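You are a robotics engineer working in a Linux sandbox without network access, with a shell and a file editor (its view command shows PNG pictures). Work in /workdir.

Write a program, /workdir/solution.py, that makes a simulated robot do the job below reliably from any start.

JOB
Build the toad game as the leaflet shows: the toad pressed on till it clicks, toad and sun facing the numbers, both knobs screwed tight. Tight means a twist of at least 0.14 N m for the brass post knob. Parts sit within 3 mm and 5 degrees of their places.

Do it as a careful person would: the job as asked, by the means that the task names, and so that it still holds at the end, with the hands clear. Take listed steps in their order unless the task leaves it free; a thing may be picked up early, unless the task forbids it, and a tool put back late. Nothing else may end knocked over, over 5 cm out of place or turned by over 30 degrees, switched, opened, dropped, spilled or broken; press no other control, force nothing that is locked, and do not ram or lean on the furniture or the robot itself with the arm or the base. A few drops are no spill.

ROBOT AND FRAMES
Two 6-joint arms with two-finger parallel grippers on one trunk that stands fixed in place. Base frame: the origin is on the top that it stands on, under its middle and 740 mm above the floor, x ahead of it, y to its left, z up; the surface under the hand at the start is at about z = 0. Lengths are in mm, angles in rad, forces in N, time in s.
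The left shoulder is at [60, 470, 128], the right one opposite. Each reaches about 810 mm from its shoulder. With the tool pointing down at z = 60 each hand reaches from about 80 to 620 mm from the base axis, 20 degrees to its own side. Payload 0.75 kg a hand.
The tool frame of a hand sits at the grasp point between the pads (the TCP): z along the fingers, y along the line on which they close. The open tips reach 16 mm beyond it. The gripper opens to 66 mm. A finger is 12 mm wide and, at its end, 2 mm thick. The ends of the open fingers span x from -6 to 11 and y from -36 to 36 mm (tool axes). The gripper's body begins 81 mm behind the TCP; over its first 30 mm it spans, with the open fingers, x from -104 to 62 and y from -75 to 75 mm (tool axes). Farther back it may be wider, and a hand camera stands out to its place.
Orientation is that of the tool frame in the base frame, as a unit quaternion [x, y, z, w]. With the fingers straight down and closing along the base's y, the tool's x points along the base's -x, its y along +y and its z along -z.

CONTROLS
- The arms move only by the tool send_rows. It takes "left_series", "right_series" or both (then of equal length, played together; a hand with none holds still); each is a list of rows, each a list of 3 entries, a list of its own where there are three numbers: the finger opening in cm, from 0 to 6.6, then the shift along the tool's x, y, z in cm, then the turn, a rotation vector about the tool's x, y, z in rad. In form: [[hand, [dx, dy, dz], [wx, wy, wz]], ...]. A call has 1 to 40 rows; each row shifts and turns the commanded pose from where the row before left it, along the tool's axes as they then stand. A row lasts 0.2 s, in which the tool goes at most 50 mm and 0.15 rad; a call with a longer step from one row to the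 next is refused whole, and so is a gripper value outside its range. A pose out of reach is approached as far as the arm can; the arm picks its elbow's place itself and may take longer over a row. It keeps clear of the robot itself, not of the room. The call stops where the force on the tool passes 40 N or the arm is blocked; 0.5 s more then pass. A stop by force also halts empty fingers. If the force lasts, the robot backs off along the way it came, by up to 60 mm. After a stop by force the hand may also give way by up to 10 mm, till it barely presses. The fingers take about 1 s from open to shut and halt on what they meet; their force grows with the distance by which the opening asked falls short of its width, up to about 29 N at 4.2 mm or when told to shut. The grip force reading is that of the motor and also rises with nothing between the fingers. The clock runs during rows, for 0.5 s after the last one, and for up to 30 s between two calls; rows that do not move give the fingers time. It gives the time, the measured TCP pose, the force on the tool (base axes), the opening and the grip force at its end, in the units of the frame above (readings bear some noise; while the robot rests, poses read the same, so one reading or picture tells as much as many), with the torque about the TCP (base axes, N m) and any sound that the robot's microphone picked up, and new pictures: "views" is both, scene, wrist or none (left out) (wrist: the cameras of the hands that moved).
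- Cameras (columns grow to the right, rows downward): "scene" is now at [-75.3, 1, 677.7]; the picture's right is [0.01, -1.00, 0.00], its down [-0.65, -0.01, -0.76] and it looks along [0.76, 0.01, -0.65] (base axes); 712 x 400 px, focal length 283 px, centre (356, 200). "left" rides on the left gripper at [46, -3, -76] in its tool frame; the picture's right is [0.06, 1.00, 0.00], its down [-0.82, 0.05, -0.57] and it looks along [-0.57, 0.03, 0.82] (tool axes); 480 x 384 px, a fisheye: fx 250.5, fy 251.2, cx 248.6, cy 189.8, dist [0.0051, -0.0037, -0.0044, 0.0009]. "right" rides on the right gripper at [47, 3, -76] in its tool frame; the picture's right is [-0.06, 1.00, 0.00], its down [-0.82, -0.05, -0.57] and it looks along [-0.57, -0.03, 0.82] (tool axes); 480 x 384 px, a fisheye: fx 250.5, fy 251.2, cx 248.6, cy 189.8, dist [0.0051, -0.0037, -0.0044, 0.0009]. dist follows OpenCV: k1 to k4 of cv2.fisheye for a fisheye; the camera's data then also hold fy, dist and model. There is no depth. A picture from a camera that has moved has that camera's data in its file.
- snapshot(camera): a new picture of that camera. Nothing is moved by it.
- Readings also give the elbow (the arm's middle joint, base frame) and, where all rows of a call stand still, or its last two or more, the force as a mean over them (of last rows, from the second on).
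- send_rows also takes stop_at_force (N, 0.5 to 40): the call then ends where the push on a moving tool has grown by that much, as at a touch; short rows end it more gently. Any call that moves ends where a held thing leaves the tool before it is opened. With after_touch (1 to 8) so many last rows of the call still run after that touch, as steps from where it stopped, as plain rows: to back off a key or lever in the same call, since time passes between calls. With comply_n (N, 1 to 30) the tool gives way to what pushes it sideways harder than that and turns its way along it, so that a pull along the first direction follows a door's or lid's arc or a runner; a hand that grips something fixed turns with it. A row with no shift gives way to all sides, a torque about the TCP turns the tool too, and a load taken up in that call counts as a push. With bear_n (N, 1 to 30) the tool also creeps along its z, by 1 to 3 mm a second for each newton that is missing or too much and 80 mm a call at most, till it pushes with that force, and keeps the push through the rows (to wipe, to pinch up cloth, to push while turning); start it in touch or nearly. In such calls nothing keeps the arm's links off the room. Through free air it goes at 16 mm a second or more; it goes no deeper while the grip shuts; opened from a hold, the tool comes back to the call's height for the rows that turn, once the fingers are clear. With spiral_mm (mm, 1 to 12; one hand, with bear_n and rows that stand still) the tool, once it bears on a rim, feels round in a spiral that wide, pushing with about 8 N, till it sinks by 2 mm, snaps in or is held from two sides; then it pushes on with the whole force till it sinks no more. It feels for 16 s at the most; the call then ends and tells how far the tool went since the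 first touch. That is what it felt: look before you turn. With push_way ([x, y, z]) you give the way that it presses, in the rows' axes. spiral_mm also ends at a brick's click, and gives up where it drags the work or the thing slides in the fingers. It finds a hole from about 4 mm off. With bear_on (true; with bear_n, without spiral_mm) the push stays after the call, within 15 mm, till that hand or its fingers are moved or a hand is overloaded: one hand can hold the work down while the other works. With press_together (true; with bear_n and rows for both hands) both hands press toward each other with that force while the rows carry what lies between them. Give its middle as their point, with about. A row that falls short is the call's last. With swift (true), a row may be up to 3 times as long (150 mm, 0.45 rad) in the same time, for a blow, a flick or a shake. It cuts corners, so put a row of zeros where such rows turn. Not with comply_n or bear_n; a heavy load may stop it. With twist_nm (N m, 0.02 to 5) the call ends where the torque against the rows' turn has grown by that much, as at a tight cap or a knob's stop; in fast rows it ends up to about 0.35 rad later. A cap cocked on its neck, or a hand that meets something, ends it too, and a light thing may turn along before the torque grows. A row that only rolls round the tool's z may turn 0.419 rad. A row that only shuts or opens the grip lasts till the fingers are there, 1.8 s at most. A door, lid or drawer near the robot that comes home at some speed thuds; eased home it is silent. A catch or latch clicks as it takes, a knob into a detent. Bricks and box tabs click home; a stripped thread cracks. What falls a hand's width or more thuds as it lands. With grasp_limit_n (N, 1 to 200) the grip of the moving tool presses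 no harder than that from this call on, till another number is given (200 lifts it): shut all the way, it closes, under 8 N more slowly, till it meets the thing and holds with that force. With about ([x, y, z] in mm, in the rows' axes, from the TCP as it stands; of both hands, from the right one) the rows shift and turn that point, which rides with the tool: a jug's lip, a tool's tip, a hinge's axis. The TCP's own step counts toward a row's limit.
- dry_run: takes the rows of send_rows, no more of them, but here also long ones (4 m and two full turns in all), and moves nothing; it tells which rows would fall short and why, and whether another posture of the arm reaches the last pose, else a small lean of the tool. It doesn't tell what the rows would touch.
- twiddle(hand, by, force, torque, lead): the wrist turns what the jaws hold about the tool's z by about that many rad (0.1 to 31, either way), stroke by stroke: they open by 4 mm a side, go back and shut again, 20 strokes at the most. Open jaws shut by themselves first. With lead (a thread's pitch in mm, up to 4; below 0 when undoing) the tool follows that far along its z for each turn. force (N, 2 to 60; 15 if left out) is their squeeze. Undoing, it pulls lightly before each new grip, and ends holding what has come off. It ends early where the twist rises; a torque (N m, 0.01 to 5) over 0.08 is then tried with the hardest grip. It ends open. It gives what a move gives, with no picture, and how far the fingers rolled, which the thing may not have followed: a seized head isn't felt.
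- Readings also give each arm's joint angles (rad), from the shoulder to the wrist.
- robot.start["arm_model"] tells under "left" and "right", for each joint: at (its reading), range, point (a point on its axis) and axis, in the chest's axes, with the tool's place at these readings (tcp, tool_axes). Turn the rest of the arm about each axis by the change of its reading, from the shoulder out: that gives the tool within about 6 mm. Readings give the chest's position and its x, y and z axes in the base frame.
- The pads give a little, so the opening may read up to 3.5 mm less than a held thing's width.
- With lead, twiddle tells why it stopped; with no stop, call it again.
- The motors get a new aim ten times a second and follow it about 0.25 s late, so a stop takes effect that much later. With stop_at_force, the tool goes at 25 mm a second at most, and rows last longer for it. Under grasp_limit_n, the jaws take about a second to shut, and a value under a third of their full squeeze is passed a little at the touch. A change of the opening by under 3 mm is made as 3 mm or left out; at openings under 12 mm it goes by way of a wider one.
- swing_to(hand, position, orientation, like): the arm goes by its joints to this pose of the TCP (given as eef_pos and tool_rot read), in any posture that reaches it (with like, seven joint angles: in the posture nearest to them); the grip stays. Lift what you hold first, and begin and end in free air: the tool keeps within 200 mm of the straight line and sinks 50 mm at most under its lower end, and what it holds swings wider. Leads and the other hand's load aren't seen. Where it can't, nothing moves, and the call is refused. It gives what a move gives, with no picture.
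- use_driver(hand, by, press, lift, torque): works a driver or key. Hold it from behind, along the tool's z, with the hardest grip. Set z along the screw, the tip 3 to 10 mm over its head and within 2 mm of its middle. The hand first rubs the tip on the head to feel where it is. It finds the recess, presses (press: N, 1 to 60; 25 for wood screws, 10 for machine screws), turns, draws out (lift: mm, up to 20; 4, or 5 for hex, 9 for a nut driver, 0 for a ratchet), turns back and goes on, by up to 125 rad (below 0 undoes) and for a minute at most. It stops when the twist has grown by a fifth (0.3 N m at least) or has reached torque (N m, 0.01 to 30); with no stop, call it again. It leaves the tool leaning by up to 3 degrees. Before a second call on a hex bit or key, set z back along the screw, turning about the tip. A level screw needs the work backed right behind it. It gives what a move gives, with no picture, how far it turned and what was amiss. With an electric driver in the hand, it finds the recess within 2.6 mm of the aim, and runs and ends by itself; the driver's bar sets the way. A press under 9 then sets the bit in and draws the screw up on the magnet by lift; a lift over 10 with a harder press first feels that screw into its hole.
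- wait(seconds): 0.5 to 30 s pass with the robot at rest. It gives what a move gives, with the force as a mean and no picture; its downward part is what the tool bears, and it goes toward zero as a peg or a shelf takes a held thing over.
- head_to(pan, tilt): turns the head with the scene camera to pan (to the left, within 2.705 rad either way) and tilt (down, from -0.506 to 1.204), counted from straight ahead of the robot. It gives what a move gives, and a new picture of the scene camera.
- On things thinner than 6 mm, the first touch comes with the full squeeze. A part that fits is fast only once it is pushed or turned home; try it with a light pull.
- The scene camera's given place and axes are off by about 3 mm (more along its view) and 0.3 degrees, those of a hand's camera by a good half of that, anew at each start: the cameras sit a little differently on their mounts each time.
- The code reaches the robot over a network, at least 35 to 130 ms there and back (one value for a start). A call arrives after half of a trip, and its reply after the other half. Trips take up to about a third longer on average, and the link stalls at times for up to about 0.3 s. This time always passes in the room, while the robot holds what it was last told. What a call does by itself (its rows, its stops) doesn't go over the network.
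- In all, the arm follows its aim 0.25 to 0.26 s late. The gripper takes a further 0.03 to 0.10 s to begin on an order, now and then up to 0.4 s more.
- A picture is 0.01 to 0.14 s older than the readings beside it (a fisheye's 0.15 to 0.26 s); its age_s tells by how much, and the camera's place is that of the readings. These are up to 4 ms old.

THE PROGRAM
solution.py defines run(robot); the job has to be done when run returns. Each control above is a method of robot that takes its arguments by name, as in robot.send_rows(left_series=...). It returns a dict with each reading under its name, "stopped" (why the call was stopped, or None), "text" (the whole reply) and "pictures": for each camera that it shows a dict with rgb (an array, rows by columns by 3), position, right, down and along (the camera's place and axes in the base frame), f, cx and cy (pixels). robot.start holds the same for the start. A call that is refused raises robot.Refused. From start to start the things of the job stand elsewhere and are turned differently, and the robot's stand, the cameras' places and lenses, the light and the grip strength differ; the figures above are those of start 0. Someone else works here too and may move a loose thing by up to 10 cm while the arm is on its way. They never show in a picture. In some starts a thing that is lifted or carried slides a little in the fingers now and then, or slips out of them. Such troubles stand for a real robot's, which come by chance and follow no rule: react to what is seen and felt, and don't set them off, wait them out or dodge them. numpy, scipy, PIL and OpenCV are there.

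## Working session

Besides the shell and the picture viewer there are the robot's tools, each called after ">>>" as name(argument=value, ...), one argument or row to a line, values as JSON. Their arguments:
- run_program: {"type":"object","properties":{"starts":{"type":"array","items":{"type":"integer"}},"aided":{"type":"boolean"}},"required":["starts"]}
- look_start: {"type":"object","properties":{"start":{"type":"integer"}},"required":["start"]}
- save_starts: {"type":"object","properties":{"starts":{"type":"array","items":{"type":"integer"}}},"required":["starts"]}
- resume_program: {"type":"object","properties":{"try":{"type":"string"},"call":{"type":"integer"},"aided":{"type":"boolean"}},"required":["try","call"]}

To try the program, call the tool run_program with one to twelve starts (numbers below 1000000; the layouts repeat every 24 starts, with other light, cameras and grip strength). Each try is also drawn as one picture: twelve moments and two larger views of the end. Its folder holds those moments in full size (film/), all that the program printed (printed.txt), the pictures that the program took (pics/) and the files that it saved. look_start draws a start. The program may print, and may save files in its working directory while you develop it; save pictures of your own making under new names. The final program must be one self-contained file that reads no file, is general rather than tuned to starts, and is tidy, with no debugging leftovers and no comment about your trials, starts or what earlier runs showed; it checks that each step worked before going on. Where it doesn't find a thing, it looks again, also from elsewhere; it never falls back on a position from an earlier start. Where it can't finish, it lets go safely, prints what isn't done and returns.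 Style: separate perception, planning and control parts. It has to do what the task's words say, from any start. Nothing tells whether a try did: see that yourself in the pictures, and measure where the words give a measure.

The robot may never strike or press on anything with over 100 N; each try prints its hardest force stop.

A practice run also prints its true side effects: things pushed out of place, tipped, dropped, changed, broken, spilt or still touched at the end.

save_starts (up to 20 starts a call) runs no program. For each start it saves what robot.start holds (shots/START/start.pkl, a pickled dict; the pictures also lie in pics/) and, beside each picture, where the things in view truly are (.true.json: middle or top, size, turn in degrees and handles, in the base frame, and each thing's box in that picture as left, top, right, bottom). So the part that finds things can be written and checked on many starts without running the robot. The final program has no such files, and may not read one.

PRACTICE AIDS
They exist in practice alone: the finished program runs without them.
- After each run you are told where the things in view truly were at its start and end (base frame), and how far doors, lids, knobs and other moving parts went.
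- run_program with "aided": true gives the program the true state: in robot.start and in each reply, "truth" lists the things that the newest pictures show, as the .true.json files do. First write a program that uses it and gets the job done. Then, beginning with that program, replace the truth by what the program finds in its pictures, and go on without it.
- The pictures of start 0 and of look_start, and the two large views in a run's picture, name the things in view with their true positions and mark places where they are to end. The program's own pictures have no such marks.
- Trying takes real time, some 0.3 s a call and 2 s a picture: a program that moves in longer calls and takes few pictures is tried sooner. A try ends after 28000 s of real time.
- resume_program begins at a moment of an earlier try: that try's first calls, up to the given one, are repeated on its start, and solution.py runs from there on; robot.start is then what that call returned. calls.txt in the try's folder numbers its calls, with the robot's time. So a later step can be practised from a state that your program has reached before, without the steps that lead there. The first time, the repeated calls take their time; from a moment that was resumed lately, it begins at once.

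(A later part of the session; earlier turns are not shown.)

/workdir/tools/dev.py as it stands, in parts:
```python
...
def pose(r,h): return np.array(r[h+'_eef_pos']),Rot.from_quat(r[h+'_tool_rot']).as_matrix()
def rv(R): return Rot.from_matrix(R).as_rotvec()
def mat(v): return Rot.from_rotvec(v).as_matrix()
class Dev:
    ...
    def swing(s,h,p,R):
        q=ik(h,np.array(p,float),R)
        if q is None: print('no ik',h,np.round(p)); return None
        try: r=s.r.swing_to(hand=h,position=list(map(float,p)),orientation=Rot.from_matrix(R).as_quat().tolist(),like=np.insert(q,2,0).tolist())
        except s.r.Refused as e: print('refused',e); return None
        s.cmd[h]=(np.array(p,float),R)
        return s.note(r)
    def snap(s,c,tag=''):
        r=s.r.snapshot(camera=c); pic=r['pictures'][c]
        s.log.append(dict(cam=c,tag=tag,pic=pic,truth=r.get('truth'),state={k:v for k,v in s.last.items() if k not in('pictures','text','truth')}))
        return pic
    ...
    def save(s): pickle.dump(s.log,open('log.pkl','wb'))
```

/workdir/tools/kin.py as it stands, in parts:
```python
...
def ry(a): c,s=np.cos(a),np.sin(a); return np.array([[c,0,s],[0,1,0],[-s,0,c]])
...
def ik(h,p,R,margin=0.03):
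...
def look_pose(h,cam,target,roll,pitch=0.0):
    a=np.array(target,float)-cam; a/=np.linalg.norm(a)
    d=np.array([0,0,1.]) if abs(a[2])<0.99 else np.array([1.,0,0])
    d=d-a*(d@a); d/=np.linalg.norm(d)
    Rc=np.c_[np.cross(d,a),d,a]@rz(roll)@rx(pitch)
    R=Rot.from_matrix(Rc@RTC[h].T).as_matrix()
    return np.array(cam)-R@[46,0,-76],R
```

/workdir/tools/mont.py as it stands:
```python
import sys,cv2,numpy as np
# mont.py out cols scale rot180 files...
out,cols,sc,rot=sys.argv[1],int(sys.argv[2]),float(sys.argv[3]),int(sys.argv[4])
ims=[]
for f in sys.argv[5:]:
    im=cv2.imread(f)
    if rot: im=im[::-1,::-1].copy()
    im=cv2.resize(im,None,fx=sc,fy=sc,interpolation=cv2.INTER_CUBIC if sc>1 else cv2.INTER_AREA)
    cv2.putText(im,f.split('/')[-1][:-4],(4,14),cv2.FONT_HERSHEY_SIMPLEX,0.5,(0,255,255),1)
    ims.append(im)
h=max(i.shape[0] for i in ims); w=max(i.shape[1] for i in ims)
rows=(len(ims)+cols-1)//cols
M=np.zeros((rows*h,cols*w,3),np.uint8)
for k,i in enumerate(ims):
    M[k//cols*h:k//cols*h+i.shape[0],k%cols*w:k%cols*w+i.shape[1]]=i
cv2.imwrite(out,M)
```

>>> run_program(
  starts=[22],
  aided=true,
)

```text
start 22: the program ran to its end; ended at 112 s after 101 calls; force stops 0; side effects: none; picture: runs/005_start22/film.png
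truly, at the start (base frame, mm): toad game cabinet middle [449.0, -47.0, 59.0], turned 100.0 degrees; cream sun board middle [398.0, 255.0, 58.0], turned 90.0 degrees; red side board middle [444.0, 255.0, 32.0], turned 90.0 degrees; red side board middle [490.0, 255.0, 32.0], turned 90.0 degrees; pale divider middle [536.0, 255.0, 28.0], turned 90.0 degrees; pale divider middle [582.0, 255.0, 28.0], turned 90.0 degrees; green deck middle [470.0, -345.0, 40.0], turned 90.0 degrees; yellow paddle wheel middle [636.0, -339.0, 16.0], turned 155.0 degrees; chrome bridge middle [635.0, 195.0, 23.0], turned 90.0 degrees; chrome bridge middle [656.0, 340.0, 22.0], turned 176.0 degrees; brass toad middle [619.0, -263.0, 34.0], turned 90.0 degrees; brass post knob middle [519.0, -500.0, 9.0], turned 62.0 degrees; brass post knob middle [631.0, -398.0, 14.0], turned 178.0 degrees; toad game leaflet middle [200.0, -68.0, 133.0], turned 89.0 degrees; grey parts tray middle [520.0, 255.0, 10.0], turned 90.0 degrees; grey parts tray middle [520.0, -345.0, 12.0], turned 90.0 degrees
truly, at the end (base frame, mm): toad game cabinet middle [449.0, -47.0, 59.0], turned 100.0 degrees; cream sun board middle [398.0, 255.0, 58.0], turned 90.0 degrees; red side board middle [444.0, 255.0, 32.0], turned 90.0 degrees; red side board middle [490.0, 255.0, 32.0], turned 90.0 degrees; pale divider middle [536.0, 255.0, 28.0], turned 90.0 degrees; pale divider middle [582.0, 255.0, 28.0], turned 90.0 degrees; green deck middle [470.0, -345.0, 40.0], turned 90.0 degrees; yellow paddle wheel middle [636.0, -339.0, 16.0], turned 155.0 degrees; chrome bridge middle [635.0, 195.0, 23.0], turned 90.0 degrees; chrome bridge middle [656.0, 340.0, 22.0], turned 176.0 degrees; brass toad middle [619.0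, -263.0, 34.0], turned 90.0 degrees; brass post knob middle [519.0, -500.0, 9.0], turned 62.0 degrees; brass post knob middle [631.0, -398.0, 14.0], turned 178.0 degrees; grey parts tray middle [520.0, -345.0, 12.0], turned 90.0 degrees; grey parts tray middle [520.0, 255.0, 10.0], turned 90.0 degrees
+1mm y [431.3 299.9 239.6] [ 0.69  1.72 -0.34] [6.0, -3.3, 3.6] 20.5 None
+1mm y [431.5 300.7 239.3] [ 0.69  1.72 -0.34] [6.4, -3.1, 2.0] 21.3 None
+1mm y [431.7 301.5 239.4] [ 0.57  1.72 -0.34] [6.3, -2.0, 1.1] 22.1 None
+1mm y [431.4 302.3 239.1] [ 0.69  1.72 -0.34] [7.6, -4.4, 3.0] 23.2 None
+1mm y [431.8 303.5 239.1] [ 0.69  1.72 -0.34] [6.8, -3.8, 4.0] 24.0 None
+1mm y [432.1 304.3 239. ] [ 0.69  1.72 -0.34] [8.0, -3.0, 2.6] 24.8 None
+1mm y [431.6 305.2 238.8] [ 0.69  1.83 -0.34] [7.0, -3.4, 3.6] 25.6 None
-1mm y [431.9 305.4 237.3] [ 0.69  1.83 -0.34] [7.5, -2.9, 3.6] 26.4 None
-1mm y [431.8 305.4 237.4] [ 0.69  1.83 -0.34] [2.6, -1.0, 0.1] 27.2 None
-1mm y [431.8 305.4 237.5] [ 0.69  1.83 -0.11] [2.3, -1.0, 0.1] 28.0 None
-1mm y [431.1 304.8 237.8] [ 0.69  1.83 -0.11] [-0.7, 0.6, -3.4] 28.8 None
-1mm y [430.8 304.2 237.9] [ 0.69  1.83 -0.11] [-0.4, 1.3, -2.9] 29.6 None
-1mm y [430.6 303.6 238.2] [ 0.69  1.83 -0.11] [-2.0, 0.9, -3.6] 30.4 None
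-1mm y [430.1 302.  238.8] [ 0.69  1.72 -0.23] [-2.9, 2.2, -4.5] 31.2 None
-1mm y [430.  301.5 239. ] [ 0.69  1.6  -0.23] [-1.6, 1.0, -2.8] 32.0 None
+40 x [467.8 299.9 243.3] [ 0.34  1.03 -0.23] [-6.8, 3.1, -4.4] 33.4 None
-40 x [432.6 299.8 239.3] [ 0.69  1.72 -0.11] [7.8, -3.4, 3.9] 34.8 None
+40 x [466.  298.7 242. ] [ 0.34  1.03 -0.11] [-6.9, 3.3, -4.1] 36.2 None
-40 x [432.9 299.9 238.7] [ 0.69  1.72 -0.11] [7.6, -3.2, 3.4] 37.6 None
+40 x [467.9 299.8 242.8] [ 0.34  0.92 -0.11] [-7.8, 2.7, -4.3] 39.0 None
-40 x [432.6 300.6 238.5] [ 0.69  1.6  -0.11] [7.7, -2.7, 3.7] 40.4 None
wait [432.2 300.7 238.3] [ 0.69  1.72 -0.11] [6.1, -3.3, 2.2] 43.0 None
left hand would fall short: row 1 (row 1: the arm is stretched; short by 185.0 mm and 0.0 rad; no clear posture reaches the last pose from here)
t: 44.2
left_eef_pos: [432.1, 300.7, 238.4]
left_tool_rot: [0.001, 1.0, 0.006, -0.014]
left_force: [7.1, -1.9, 1.6]
left_ft_torque: [0.04, 0.11, 0.01]
left_grip_width: 66.0
left_grip_force: 0.0
left_joint angles: [0.428, 0.194, 0.0, 1.288, 0.002, 1.693, 0.426]
left_elbow: [166.0, 422.0, 411.0]
right_eef_pos: [330.8, -470.0, 295.7]
right_tool_rot: [-0.001, 1.0, 0.002, -0.007]
right_force: [1.3, 0.9, 0.7]
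right_ft_torque: [-0.03, -0.03, -0.01]
right_grip_width: 66.0
right_grip_force: 0.0
right_joint angles: [-0.002, -0.26, 0.0, 1.623, 0.003, 1.794, -0.003]
right_elbow: [39.9, -470.0, 433.0]
chest position: [0.1, -0.2, 128.0]
chest axes: [[1.0, 0.0, 0.0], [0.0, 1.0, 0.0], [0.0, 0.0, 1.0]]
head pan, tilt: [-0.002, 0.901]
```

```bash
cd /workdir; R=runs/005_start22; head -4 $R/printed.txt; sed -n 24,42p $R/printed.txt; ls $R/pics/*.png | xargs -n1 basename | tr '\n' ' '; python3 tools/mont.py view/a.png 4 1 1 $(ls $R/pics/*left.png | tail -n +2);  python3 tools/mont.py view/b.png 4 1 1 $(ls $R/pics/*right.png | tail -n +2)
```

```text
swing [432.1 299.1 239. ] [0.69 1.83 0.  ] [7.6, -3.0, 3.0] 3.1 None
zero [432.  299.1 238.8] [0.69 1.83 0.  ] [8.1, -3.9, 2.8] 4.1 None
zero [431.9 299.2 238.9] [0.69 1.83 0.  ] [7.9, -3.2, 2.0] 5.1 None
zero [431.8 299.2 238.9] [0.69 1.83 0.  ] [7.3, -2.1, 2.6] 6.1 None
left joints allow a turn about the tool's z of: [3.491, -2.618]
chest position: [0.1, -0.2, 128.0]
chest axes: [[1.0, 0.0, 0.0], [0.0, 1.0, 0.0], [0.0, 0.0, 1.0]]
head pan, tilt: [-0.091, 0.929]
+1mm up [431.7 299.2 239. ] [ 0.69  1.83 -0.23] [2.0, -1.4, -0.4] 6.9 None
+1mm up [431.  299.6 239.3] [ 0.8   1.95 -0.23] [-0.5, 1.2, -2.8] 7.7 None
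+1mm up [431.  299.6 239.6] [ 0.8   1.95 -0.23] [-0.4, -0.9, -1.9] 8.5 None
+1mm up [430.4 299.9 239.6] [ 0.8   2.06 -0.23] [-0.3, 0.2, -3.7] 9.3 None
+1mm up [430.4 299.8 241.4] [ 0.8   2.06 -0.23] [-1.8, 0.8, -2.9] 10.1 None
+1mm up [430.4 299.8 241.7] [ 0.8   1.95 -0.23] [-1.0, 0.6, -3.3] 10.9 None
+1mm up [430.7 299.8 243.5] [ 0.8   1.95 -0.23] [-1.2, 0.6, -3.9] 11.7 None
+1mm up [430.4 299.9 244. ] [ 0.8   1.95 -0.23] [-1.2, 0.9, -4.1] 12.5 None
-1mm [430.5 299.9 244.3] [ 0.8   1.95 -0.23] [-1.3, 0.1, -4.4] 13.3 None
-1mm [430.5 299.9 244.5] [ 0.69  1.83 -0.23] [0.8, -0.3, -1.7] 14.1 None
-1mm [431.3 299.7 244.7] [ 0.69  1.6  -0.23] [3.3, -1.5, 1.3] 14.9 None
-1mm [431.3 299.7 244.8] [ 0.57  1.6  -0.23] [2.9, -0.6, 0.6] 15.7 None
-1mm [431.7 299.2 243.7] [ 0.57  1.38 -0.23] [5.9, -1.3, 3.6] 16.5 None
-1mm [432.  299.1 243.4] [ 0.46  1.38 -0.23] [5.8, -2.5, 2.3] 17.3 None
-1mm [431.5 299.7 241.9] [ 0.57  1.49 -0.23] [6.1, -2.2, 3.5] 18.1 None
000_left.png 000_right.png 000_scene.png 053_scene.png 054_scene.png 057_left.png 060_left.png 062_left.png 065_left.png 067_left.png 069_left.png 072_left.png 074_left.png 076_left.png 079_left.png 081_left.png 083_left.png 089_right.png 092_right.png 094_right.png 096_right.png 099_right.png 101_right.png 103_right.png 105_right.png 108_right.png 110_right.png 113_right.png 115_right.png 
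```

View /workdir/view/a.png

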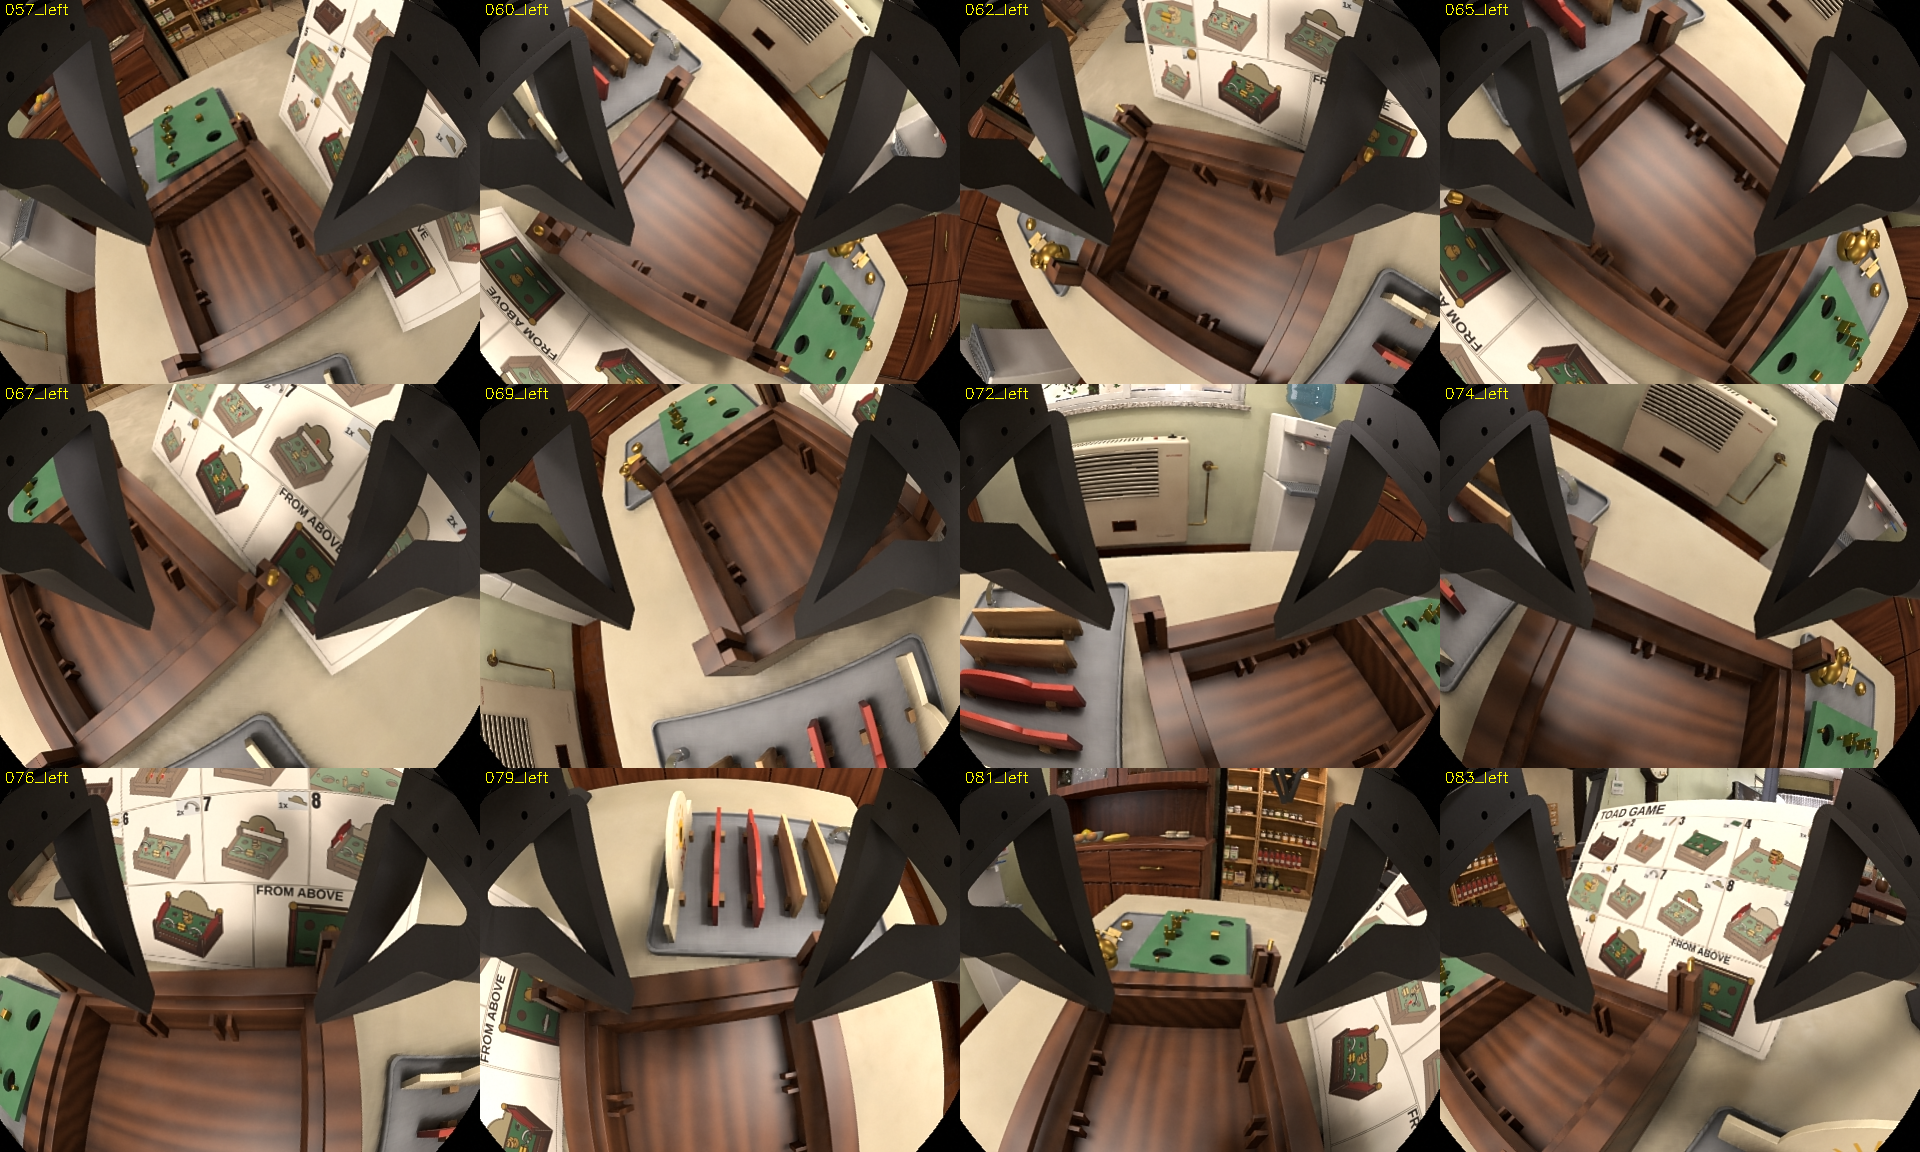

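View /workdir/view/b.png

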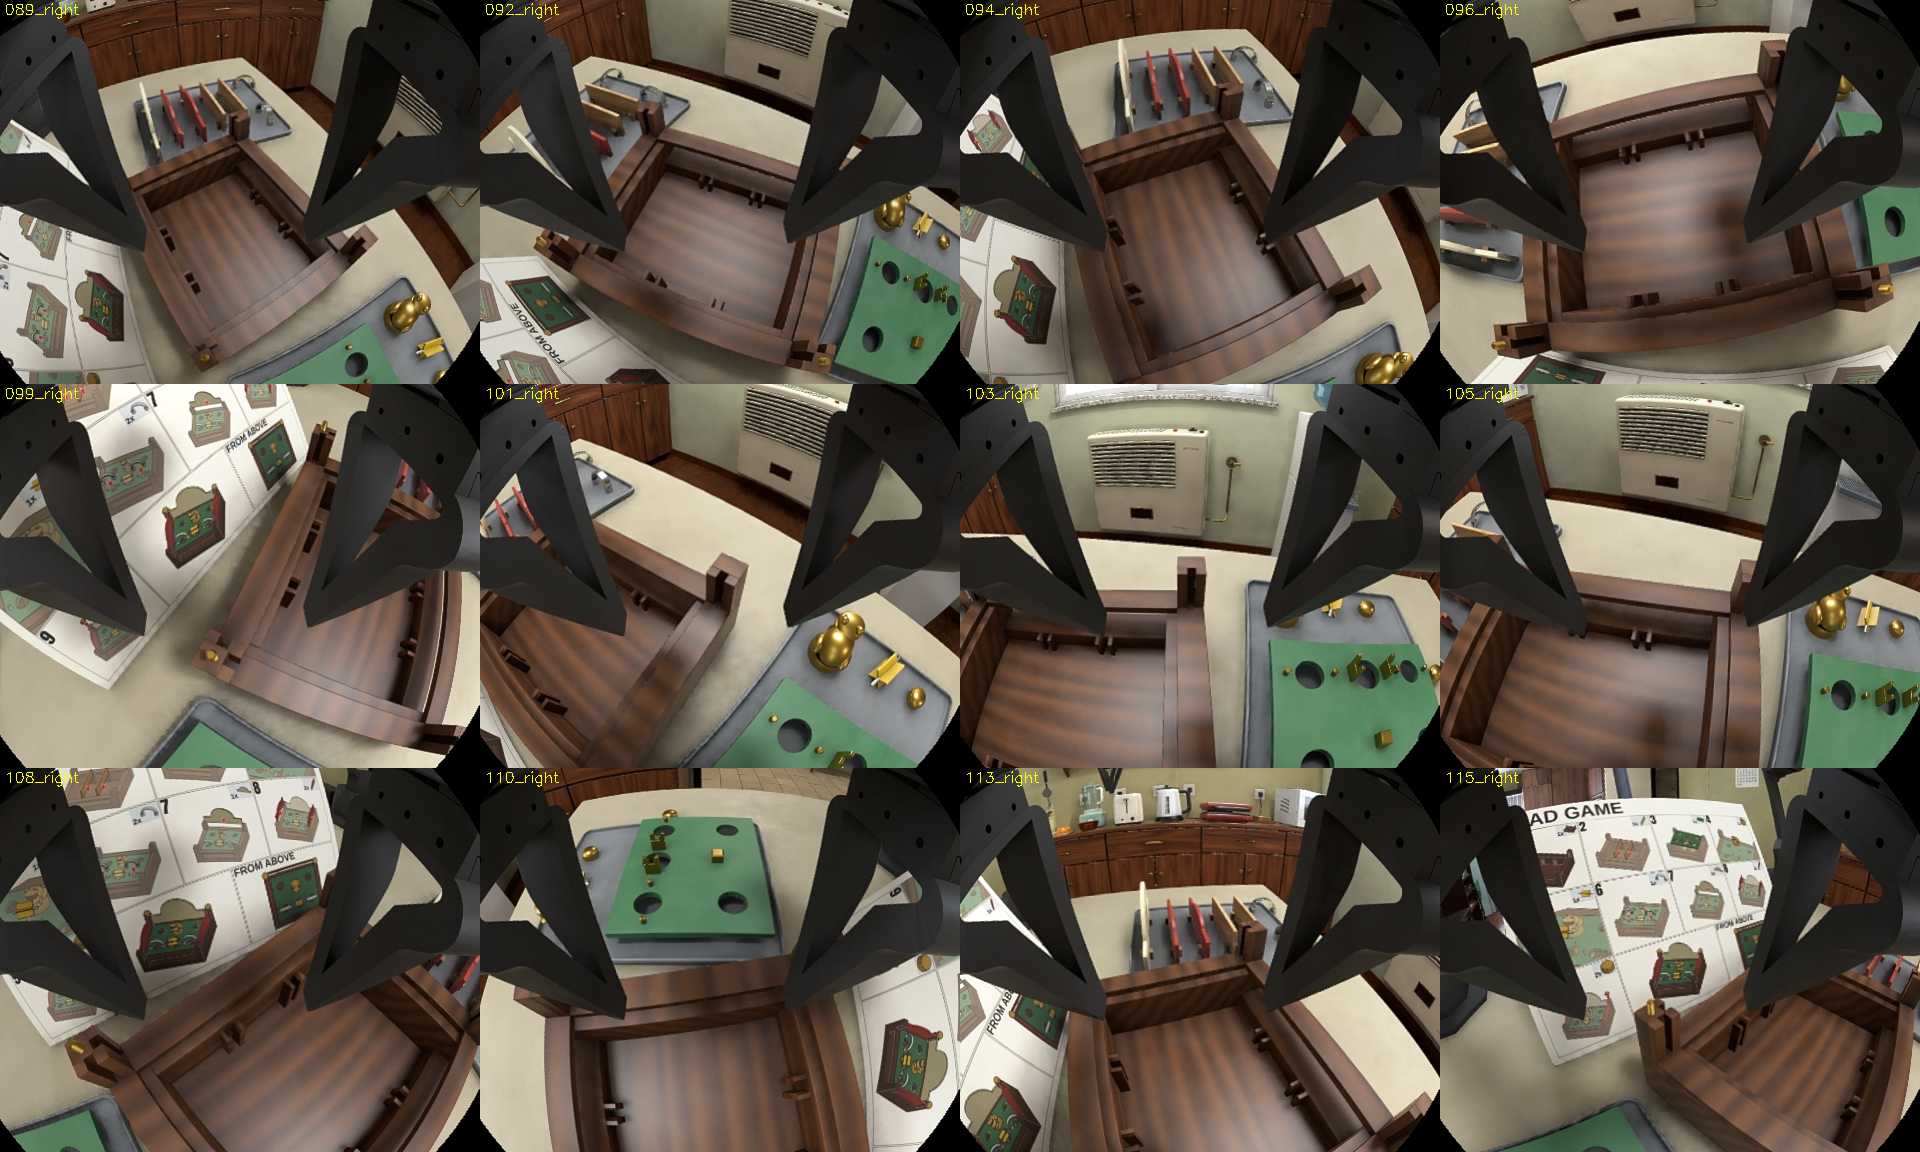

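```bash
cd /workdir; cat >> tools/dev.py <<'E'
    def view(s,h,cam,tg,tag='',zmin=130,pitch=-0.15,rolls=(0,20,-20,45,-45,70,-70,90,-90,120,-120,150,-150,180),tz=-0.2):
        for roll in np.radians(rolls):
            p,R=look_pose(h,np.array(cam,float),tg,roll,pitch)
            q=ik(h,p,R,0.08)
            if q is not None and p[2]>zmin and R[2,2]<tz:
                if s.swing(h,p,R): return s.snap(h,tag)
                return None
        print('none',h,cam)
    def goto(s,h,p,R,step=20.,astep=0.1,grip=None,**k):
        p0,R0=s.cmd[h]; p=np.array(p,float)
        if grip is not None: s.grip[h]=grip
        w=rv(R0.T@R); n=int(max(1,np.ceil(np.linalg.norm(p-p0)/step),np.ceil(np.linalg.norm(w)/astep)))
        rows=[[s.grip[h],((R0@mat(w*i/n)).T@(p-p0)/n/10).tolist(),(w/n).tolist()] for i in range(n)]
        for i in range(0,n,40): r=s.rows(h,rows[i:i+40],**k)
        s.cmd[h]=(p,R)
        return r
    def hand(s,h,g,n=1,**k):
        s.grip[h]=g
        return s.rows(h,[[g,[0,0,0],[0,0,0]]]*n,**k)
    def show(s,tag,h):
        r=s.last; p,R=pose(r,h); print(tag,h,p,'err',p-s.cmd[h][0],np.degrees(rv(R@s.cmd[h][1].T)),'F',r[h+'_force'],'w',r[h+'_grip_width'],r[h+'_grip_force'],r['t'],r['stopped'])
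E
cat > solution.py <<'E'
import sys; sys.path.insert(0,'/workdir/tools')
from dev import *
def run(robot):
    D=Dev(robot); DOWN=ry(np.pi)
    D.swing('left',[330,470,300],DOWN)
    D.swing('right',[330,-470,300],DOWN)
    h='right'
    for cam,tg in [([430,-345,290],[490,-345,30]),([400,-345,200],[500,-345,30]),([500,-440,170],[510,-345,40]),([450,-270,170],[510,-345,40]),([510,-345,180],[515,-345,40]),([380,-400,150],[435,-345,40]),
        ([540,-290,175],[619,-263,30]),([600,-370,150],[619,-263,30]),([560,-350,150],[636,-339,15]),([620,-430,140],[636,-339,15]),([560,-420,140],[631,-398,15]),([440,-520,110],[519,-500,9]),([500,-505,135],[519,-500,9]),([420,-560,60],[519,-500,9]),([430,-600,70],[470,-430,20])]:
        D.view(h,cam,tg,zmin=min(85,cam[2]-45),tz=0.1)
    D.swing(h,[400,-470,200],DOWN)
    D.swing(h,[330,-470,300],DOWN)
    h='left'
    for cam,tg in [([450,300,330],[490,255,30]),([490,400,230],[490,255,30]),([560,255,250],[420,255,60]),([300,330,230],[400,255,50]),([420,300,240],[500,255,30]),([520,330,170],[582,280,20]),([570,240,170],[635,195,20]),([600,300,150],[635,195,20]),([570,380,140],[656,340,20]),([620,440,120],[656,340,20]),([480,500,120],[480,330,30])]:
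        D.view(h,cam,tg,zmin=min(135,cam[2]-70),tz=0.1)
    D.swing(h,[400,470,200],DOWN)
    D.swing(h,[330,470,300],DOWN)
    D.save()
E
```

```text
(no output)
```

>>> run_program(
  starts=[22],
  aided=true,
)

```text
start 22: the program ran to its end; ended at 44 s after 42 calls; force stops 0; side effects: none; picture: runs/006_start22/film.png
truly, at the start (base frame, mm): toad game cabinet middle [449.0, -47.0, 59.0], turned 100.0 degrees; cream sun board middle [398.0, 255.0, 58.0], turned 90.0 degrees; red side board middle [444.0, 255.0, 32.0], turned 90.0 degrees; red side board middle [490.0, 255.0, 32.0], turned 90.0 degrees; pale divider middle [536.0, 255.0, 28.0], turned 90.0 degrees; pale divider middle [582.0, 255.0, 28.0], turned 90.0 degrees; green deck middle [470.0, -345.0, 40.0], turned 90.0 degrees; yellow paddle wheel middle [636.0, -339.0, 16.0], turned 155.0 degrees; chrome bridge middle [635.0, 195.0, 23.0], turned 90.0 degrees; chrome bridge middle [656.0, 340.0, 22.0], turned 176.0 degrees; brass toad middle [619.0, -263.0, 34.0], turned 90.0 degrees; brass post knob middle [519.0, -500.0, 9.0], turned 62.0 degrees; brass post knob middle [631.0, -398.0, 14.0], turned 178.0 degrees; toad game leaflet middle [200.0, -68.0, 133.0], turned 89.0 degrees; grey parts tray middle [520.0, 255.0, 10.0], turned 90.0 degrees; grey parts tray middle [520.0, -345.0, 12.0], turned 90.0 degrees
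truly, at the end (base frame, mm): toad game cabinet middle [449.0, -47.0, 59.0], turned 100.0 degrees; cream sun board middle [398.0, 255.0, 58.0], turned 90.0 degrees; red side board middle [444.0, 255.0, 32.0], turned 90.0 degrees; red side board middle [490.0, 255.0, 32.0], turned 90.0 degrees; pale divider middle [536.0, 255.0, 28.0], turned 90.0 degrees; pale divider middle [583.0, 283.0, 28.0], turned 90.0 degrees; green deck middle [415.0, -410.0, 37.0], turned 46.0 degrees; yellow paddle wheel middle [636.0, -339.0, 16.0], turned 155.0 degrees; chrome bridge middle [635.0, 195.0, 23.0], turned 90.0 degrees; chrome bridge middle [655.0, 339.0, 22.0], turned 176.0 degrees; brass toad middle [619.0, -263.0, 34.0], turned 90.0 degrees; brass post knob middle [513.0, -514.0, 9.0], turned 105.0 degrees; brass post knob middle [631.0, -398.0, 14.0], turned 178.0 degrees; grey parts tray middle [520.0, -345.0, 12.0], turned 90.0 degrees; grey parts tray middle [520.0, 255.0, 10.0], turned 90.0 degrees
none right [380, -400, 150]
none right [560, -350, 150]
none right [620, -430, 140]
none right [560, -420, 140]
none right [440, -520, 110]
none right [500, -505, 135]
none left [520, 330, 170]
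none left [570, 240, 170]
```

```bash
cd /workdir; R=$(ls -d runs/*start22 | tail -1); echo $R; python3 tools/mont.py view/a.png 4 1 1 $(ls $R/pics/*left.png | tail -n +2);  python3 tools/mont.py view/b.png 4 1 1 $(ls $R/pics/*right.png | tail -n +2)
```

```text
runs/006_start22
```

View /workdir/view/a.png

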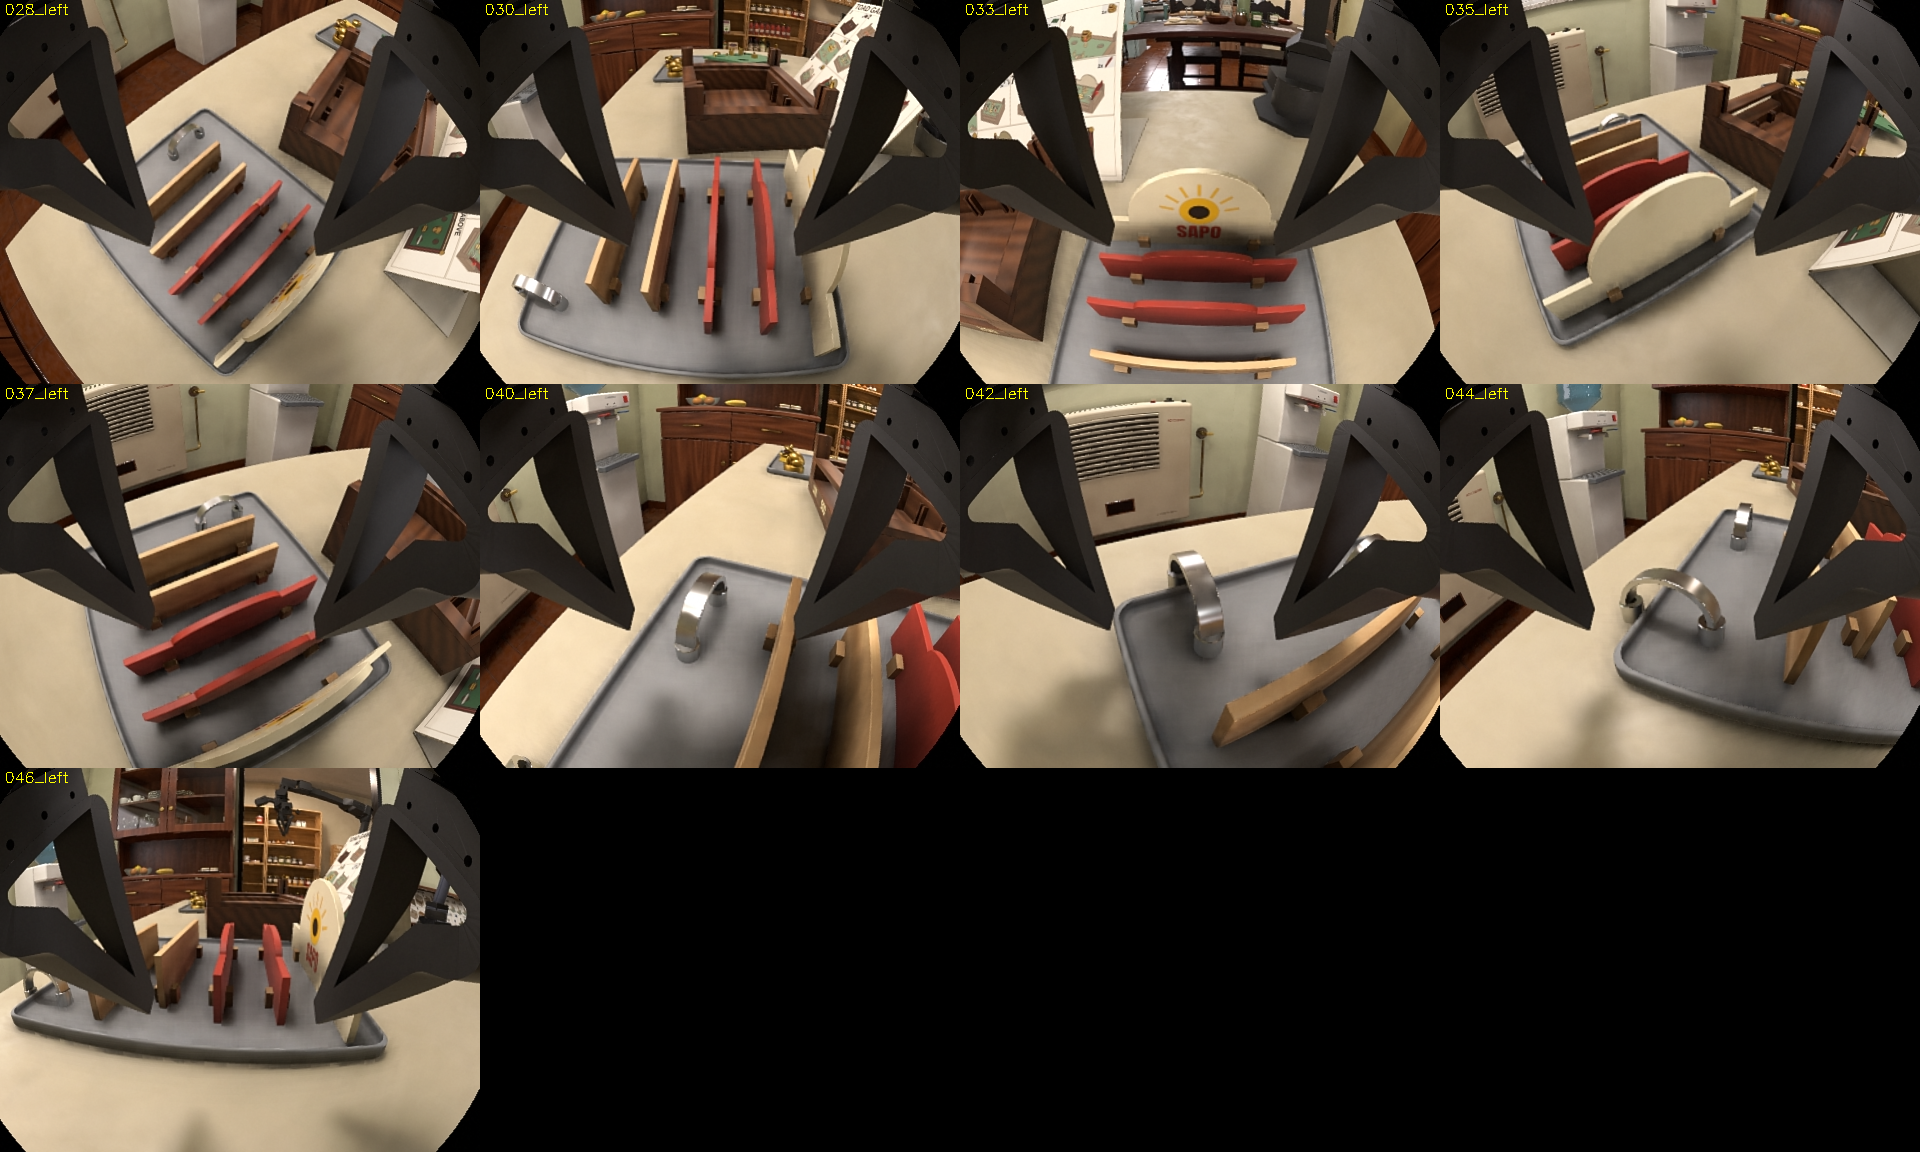

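View /workdir/view/b.png

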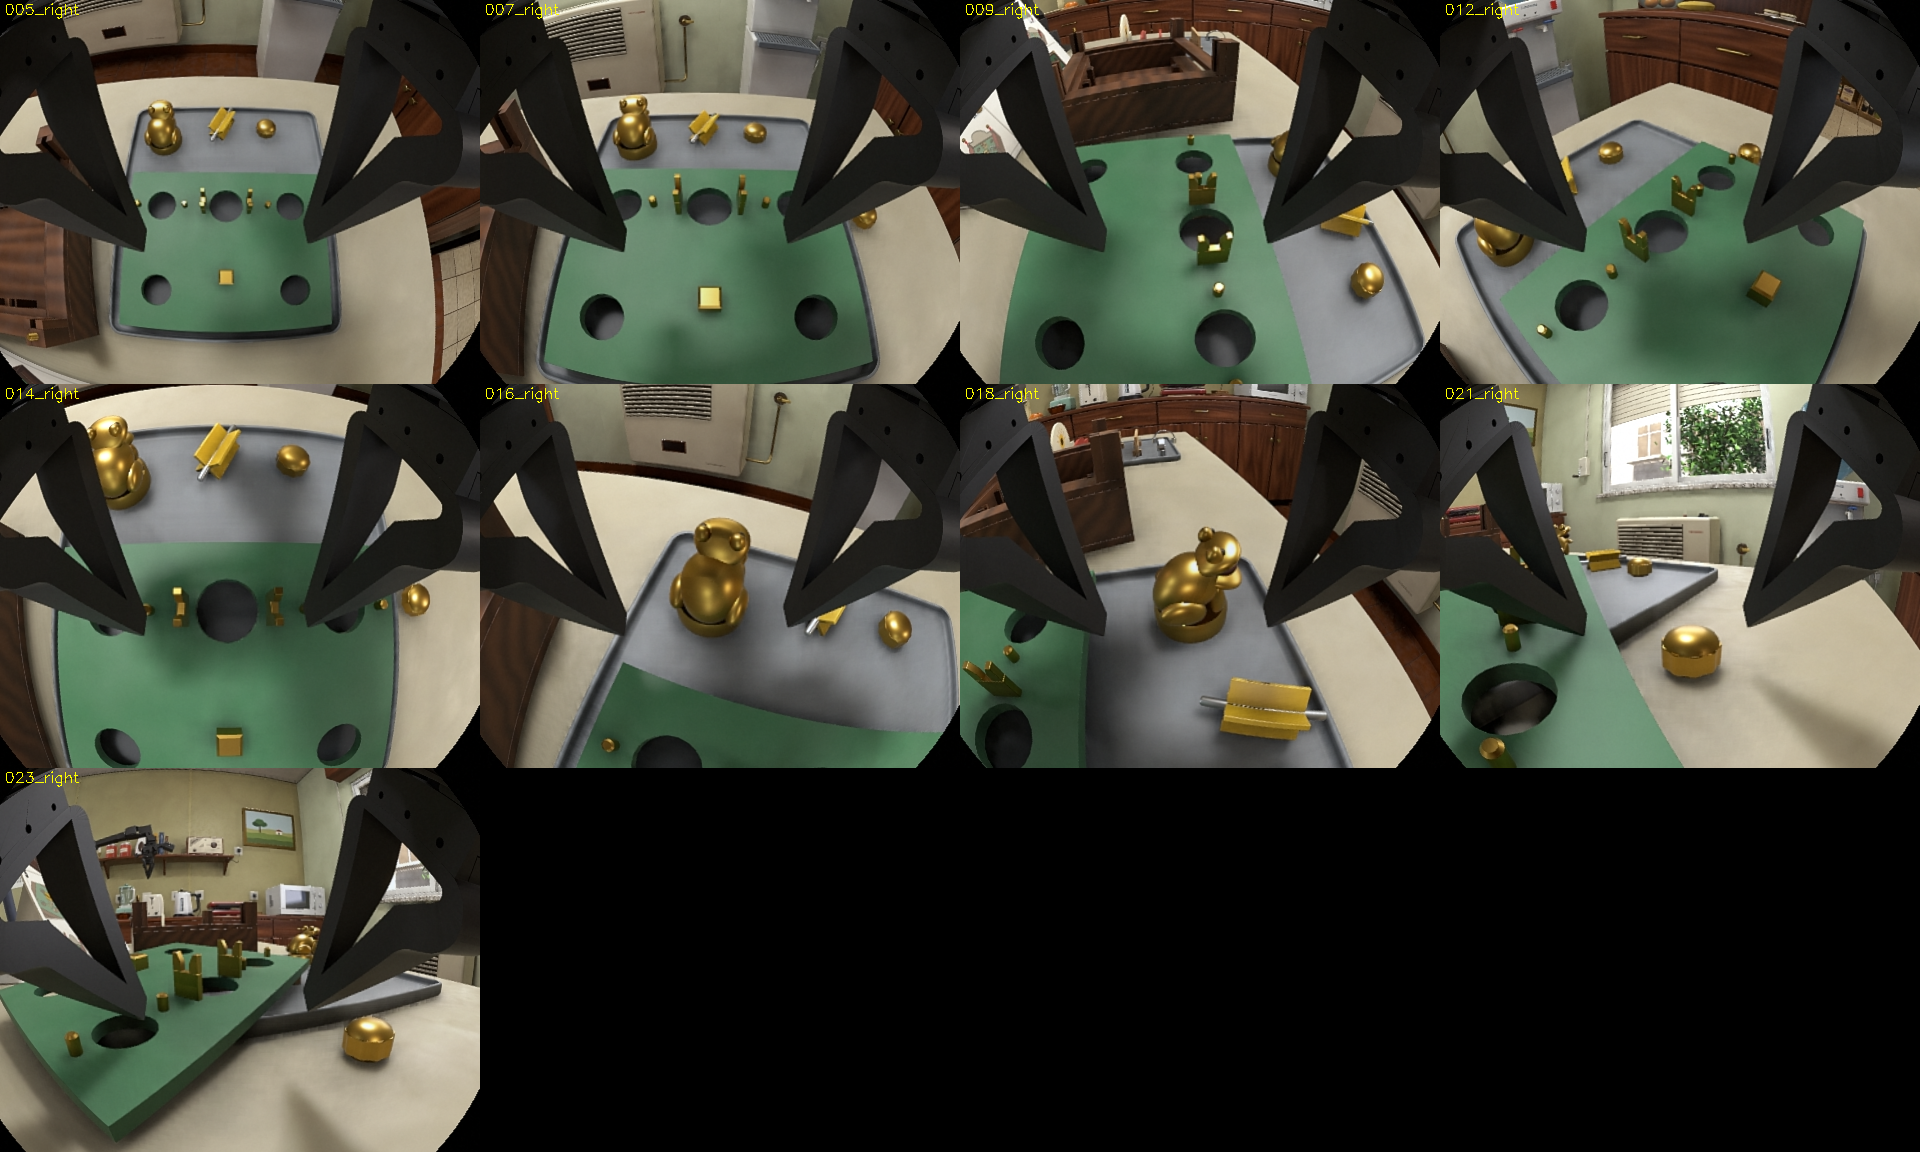

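```bash
cd /workdir; P=runs/005_start22/pics; python3 - <<'E'
import cv2,numpy as np
P='runs/005_start22/pics/'
def z(f,x,y,w,h,s):
    im=cv2.imread(P+f)[::-1,::-1][y:y+h,x:x+w]
    im=(255*(im/255.)**0.7).astype(np.uint8)
    return cv2.resize(im,None,fx=s,fy=s,interpolation=cv2.INTER_CUBIC)
a=np.hstack([z('096_right.png',20,20,460,360,2),z('076_left.png',0,160,230,180,4)])
b=np.hstack([z('099_right.png',170,20,184,144,5),z('103_right.png',50,150,230,180,4)])
cv2.imwrite('view/a.png',np.vstack([a,b]))
E
```

```text
(no output)
```

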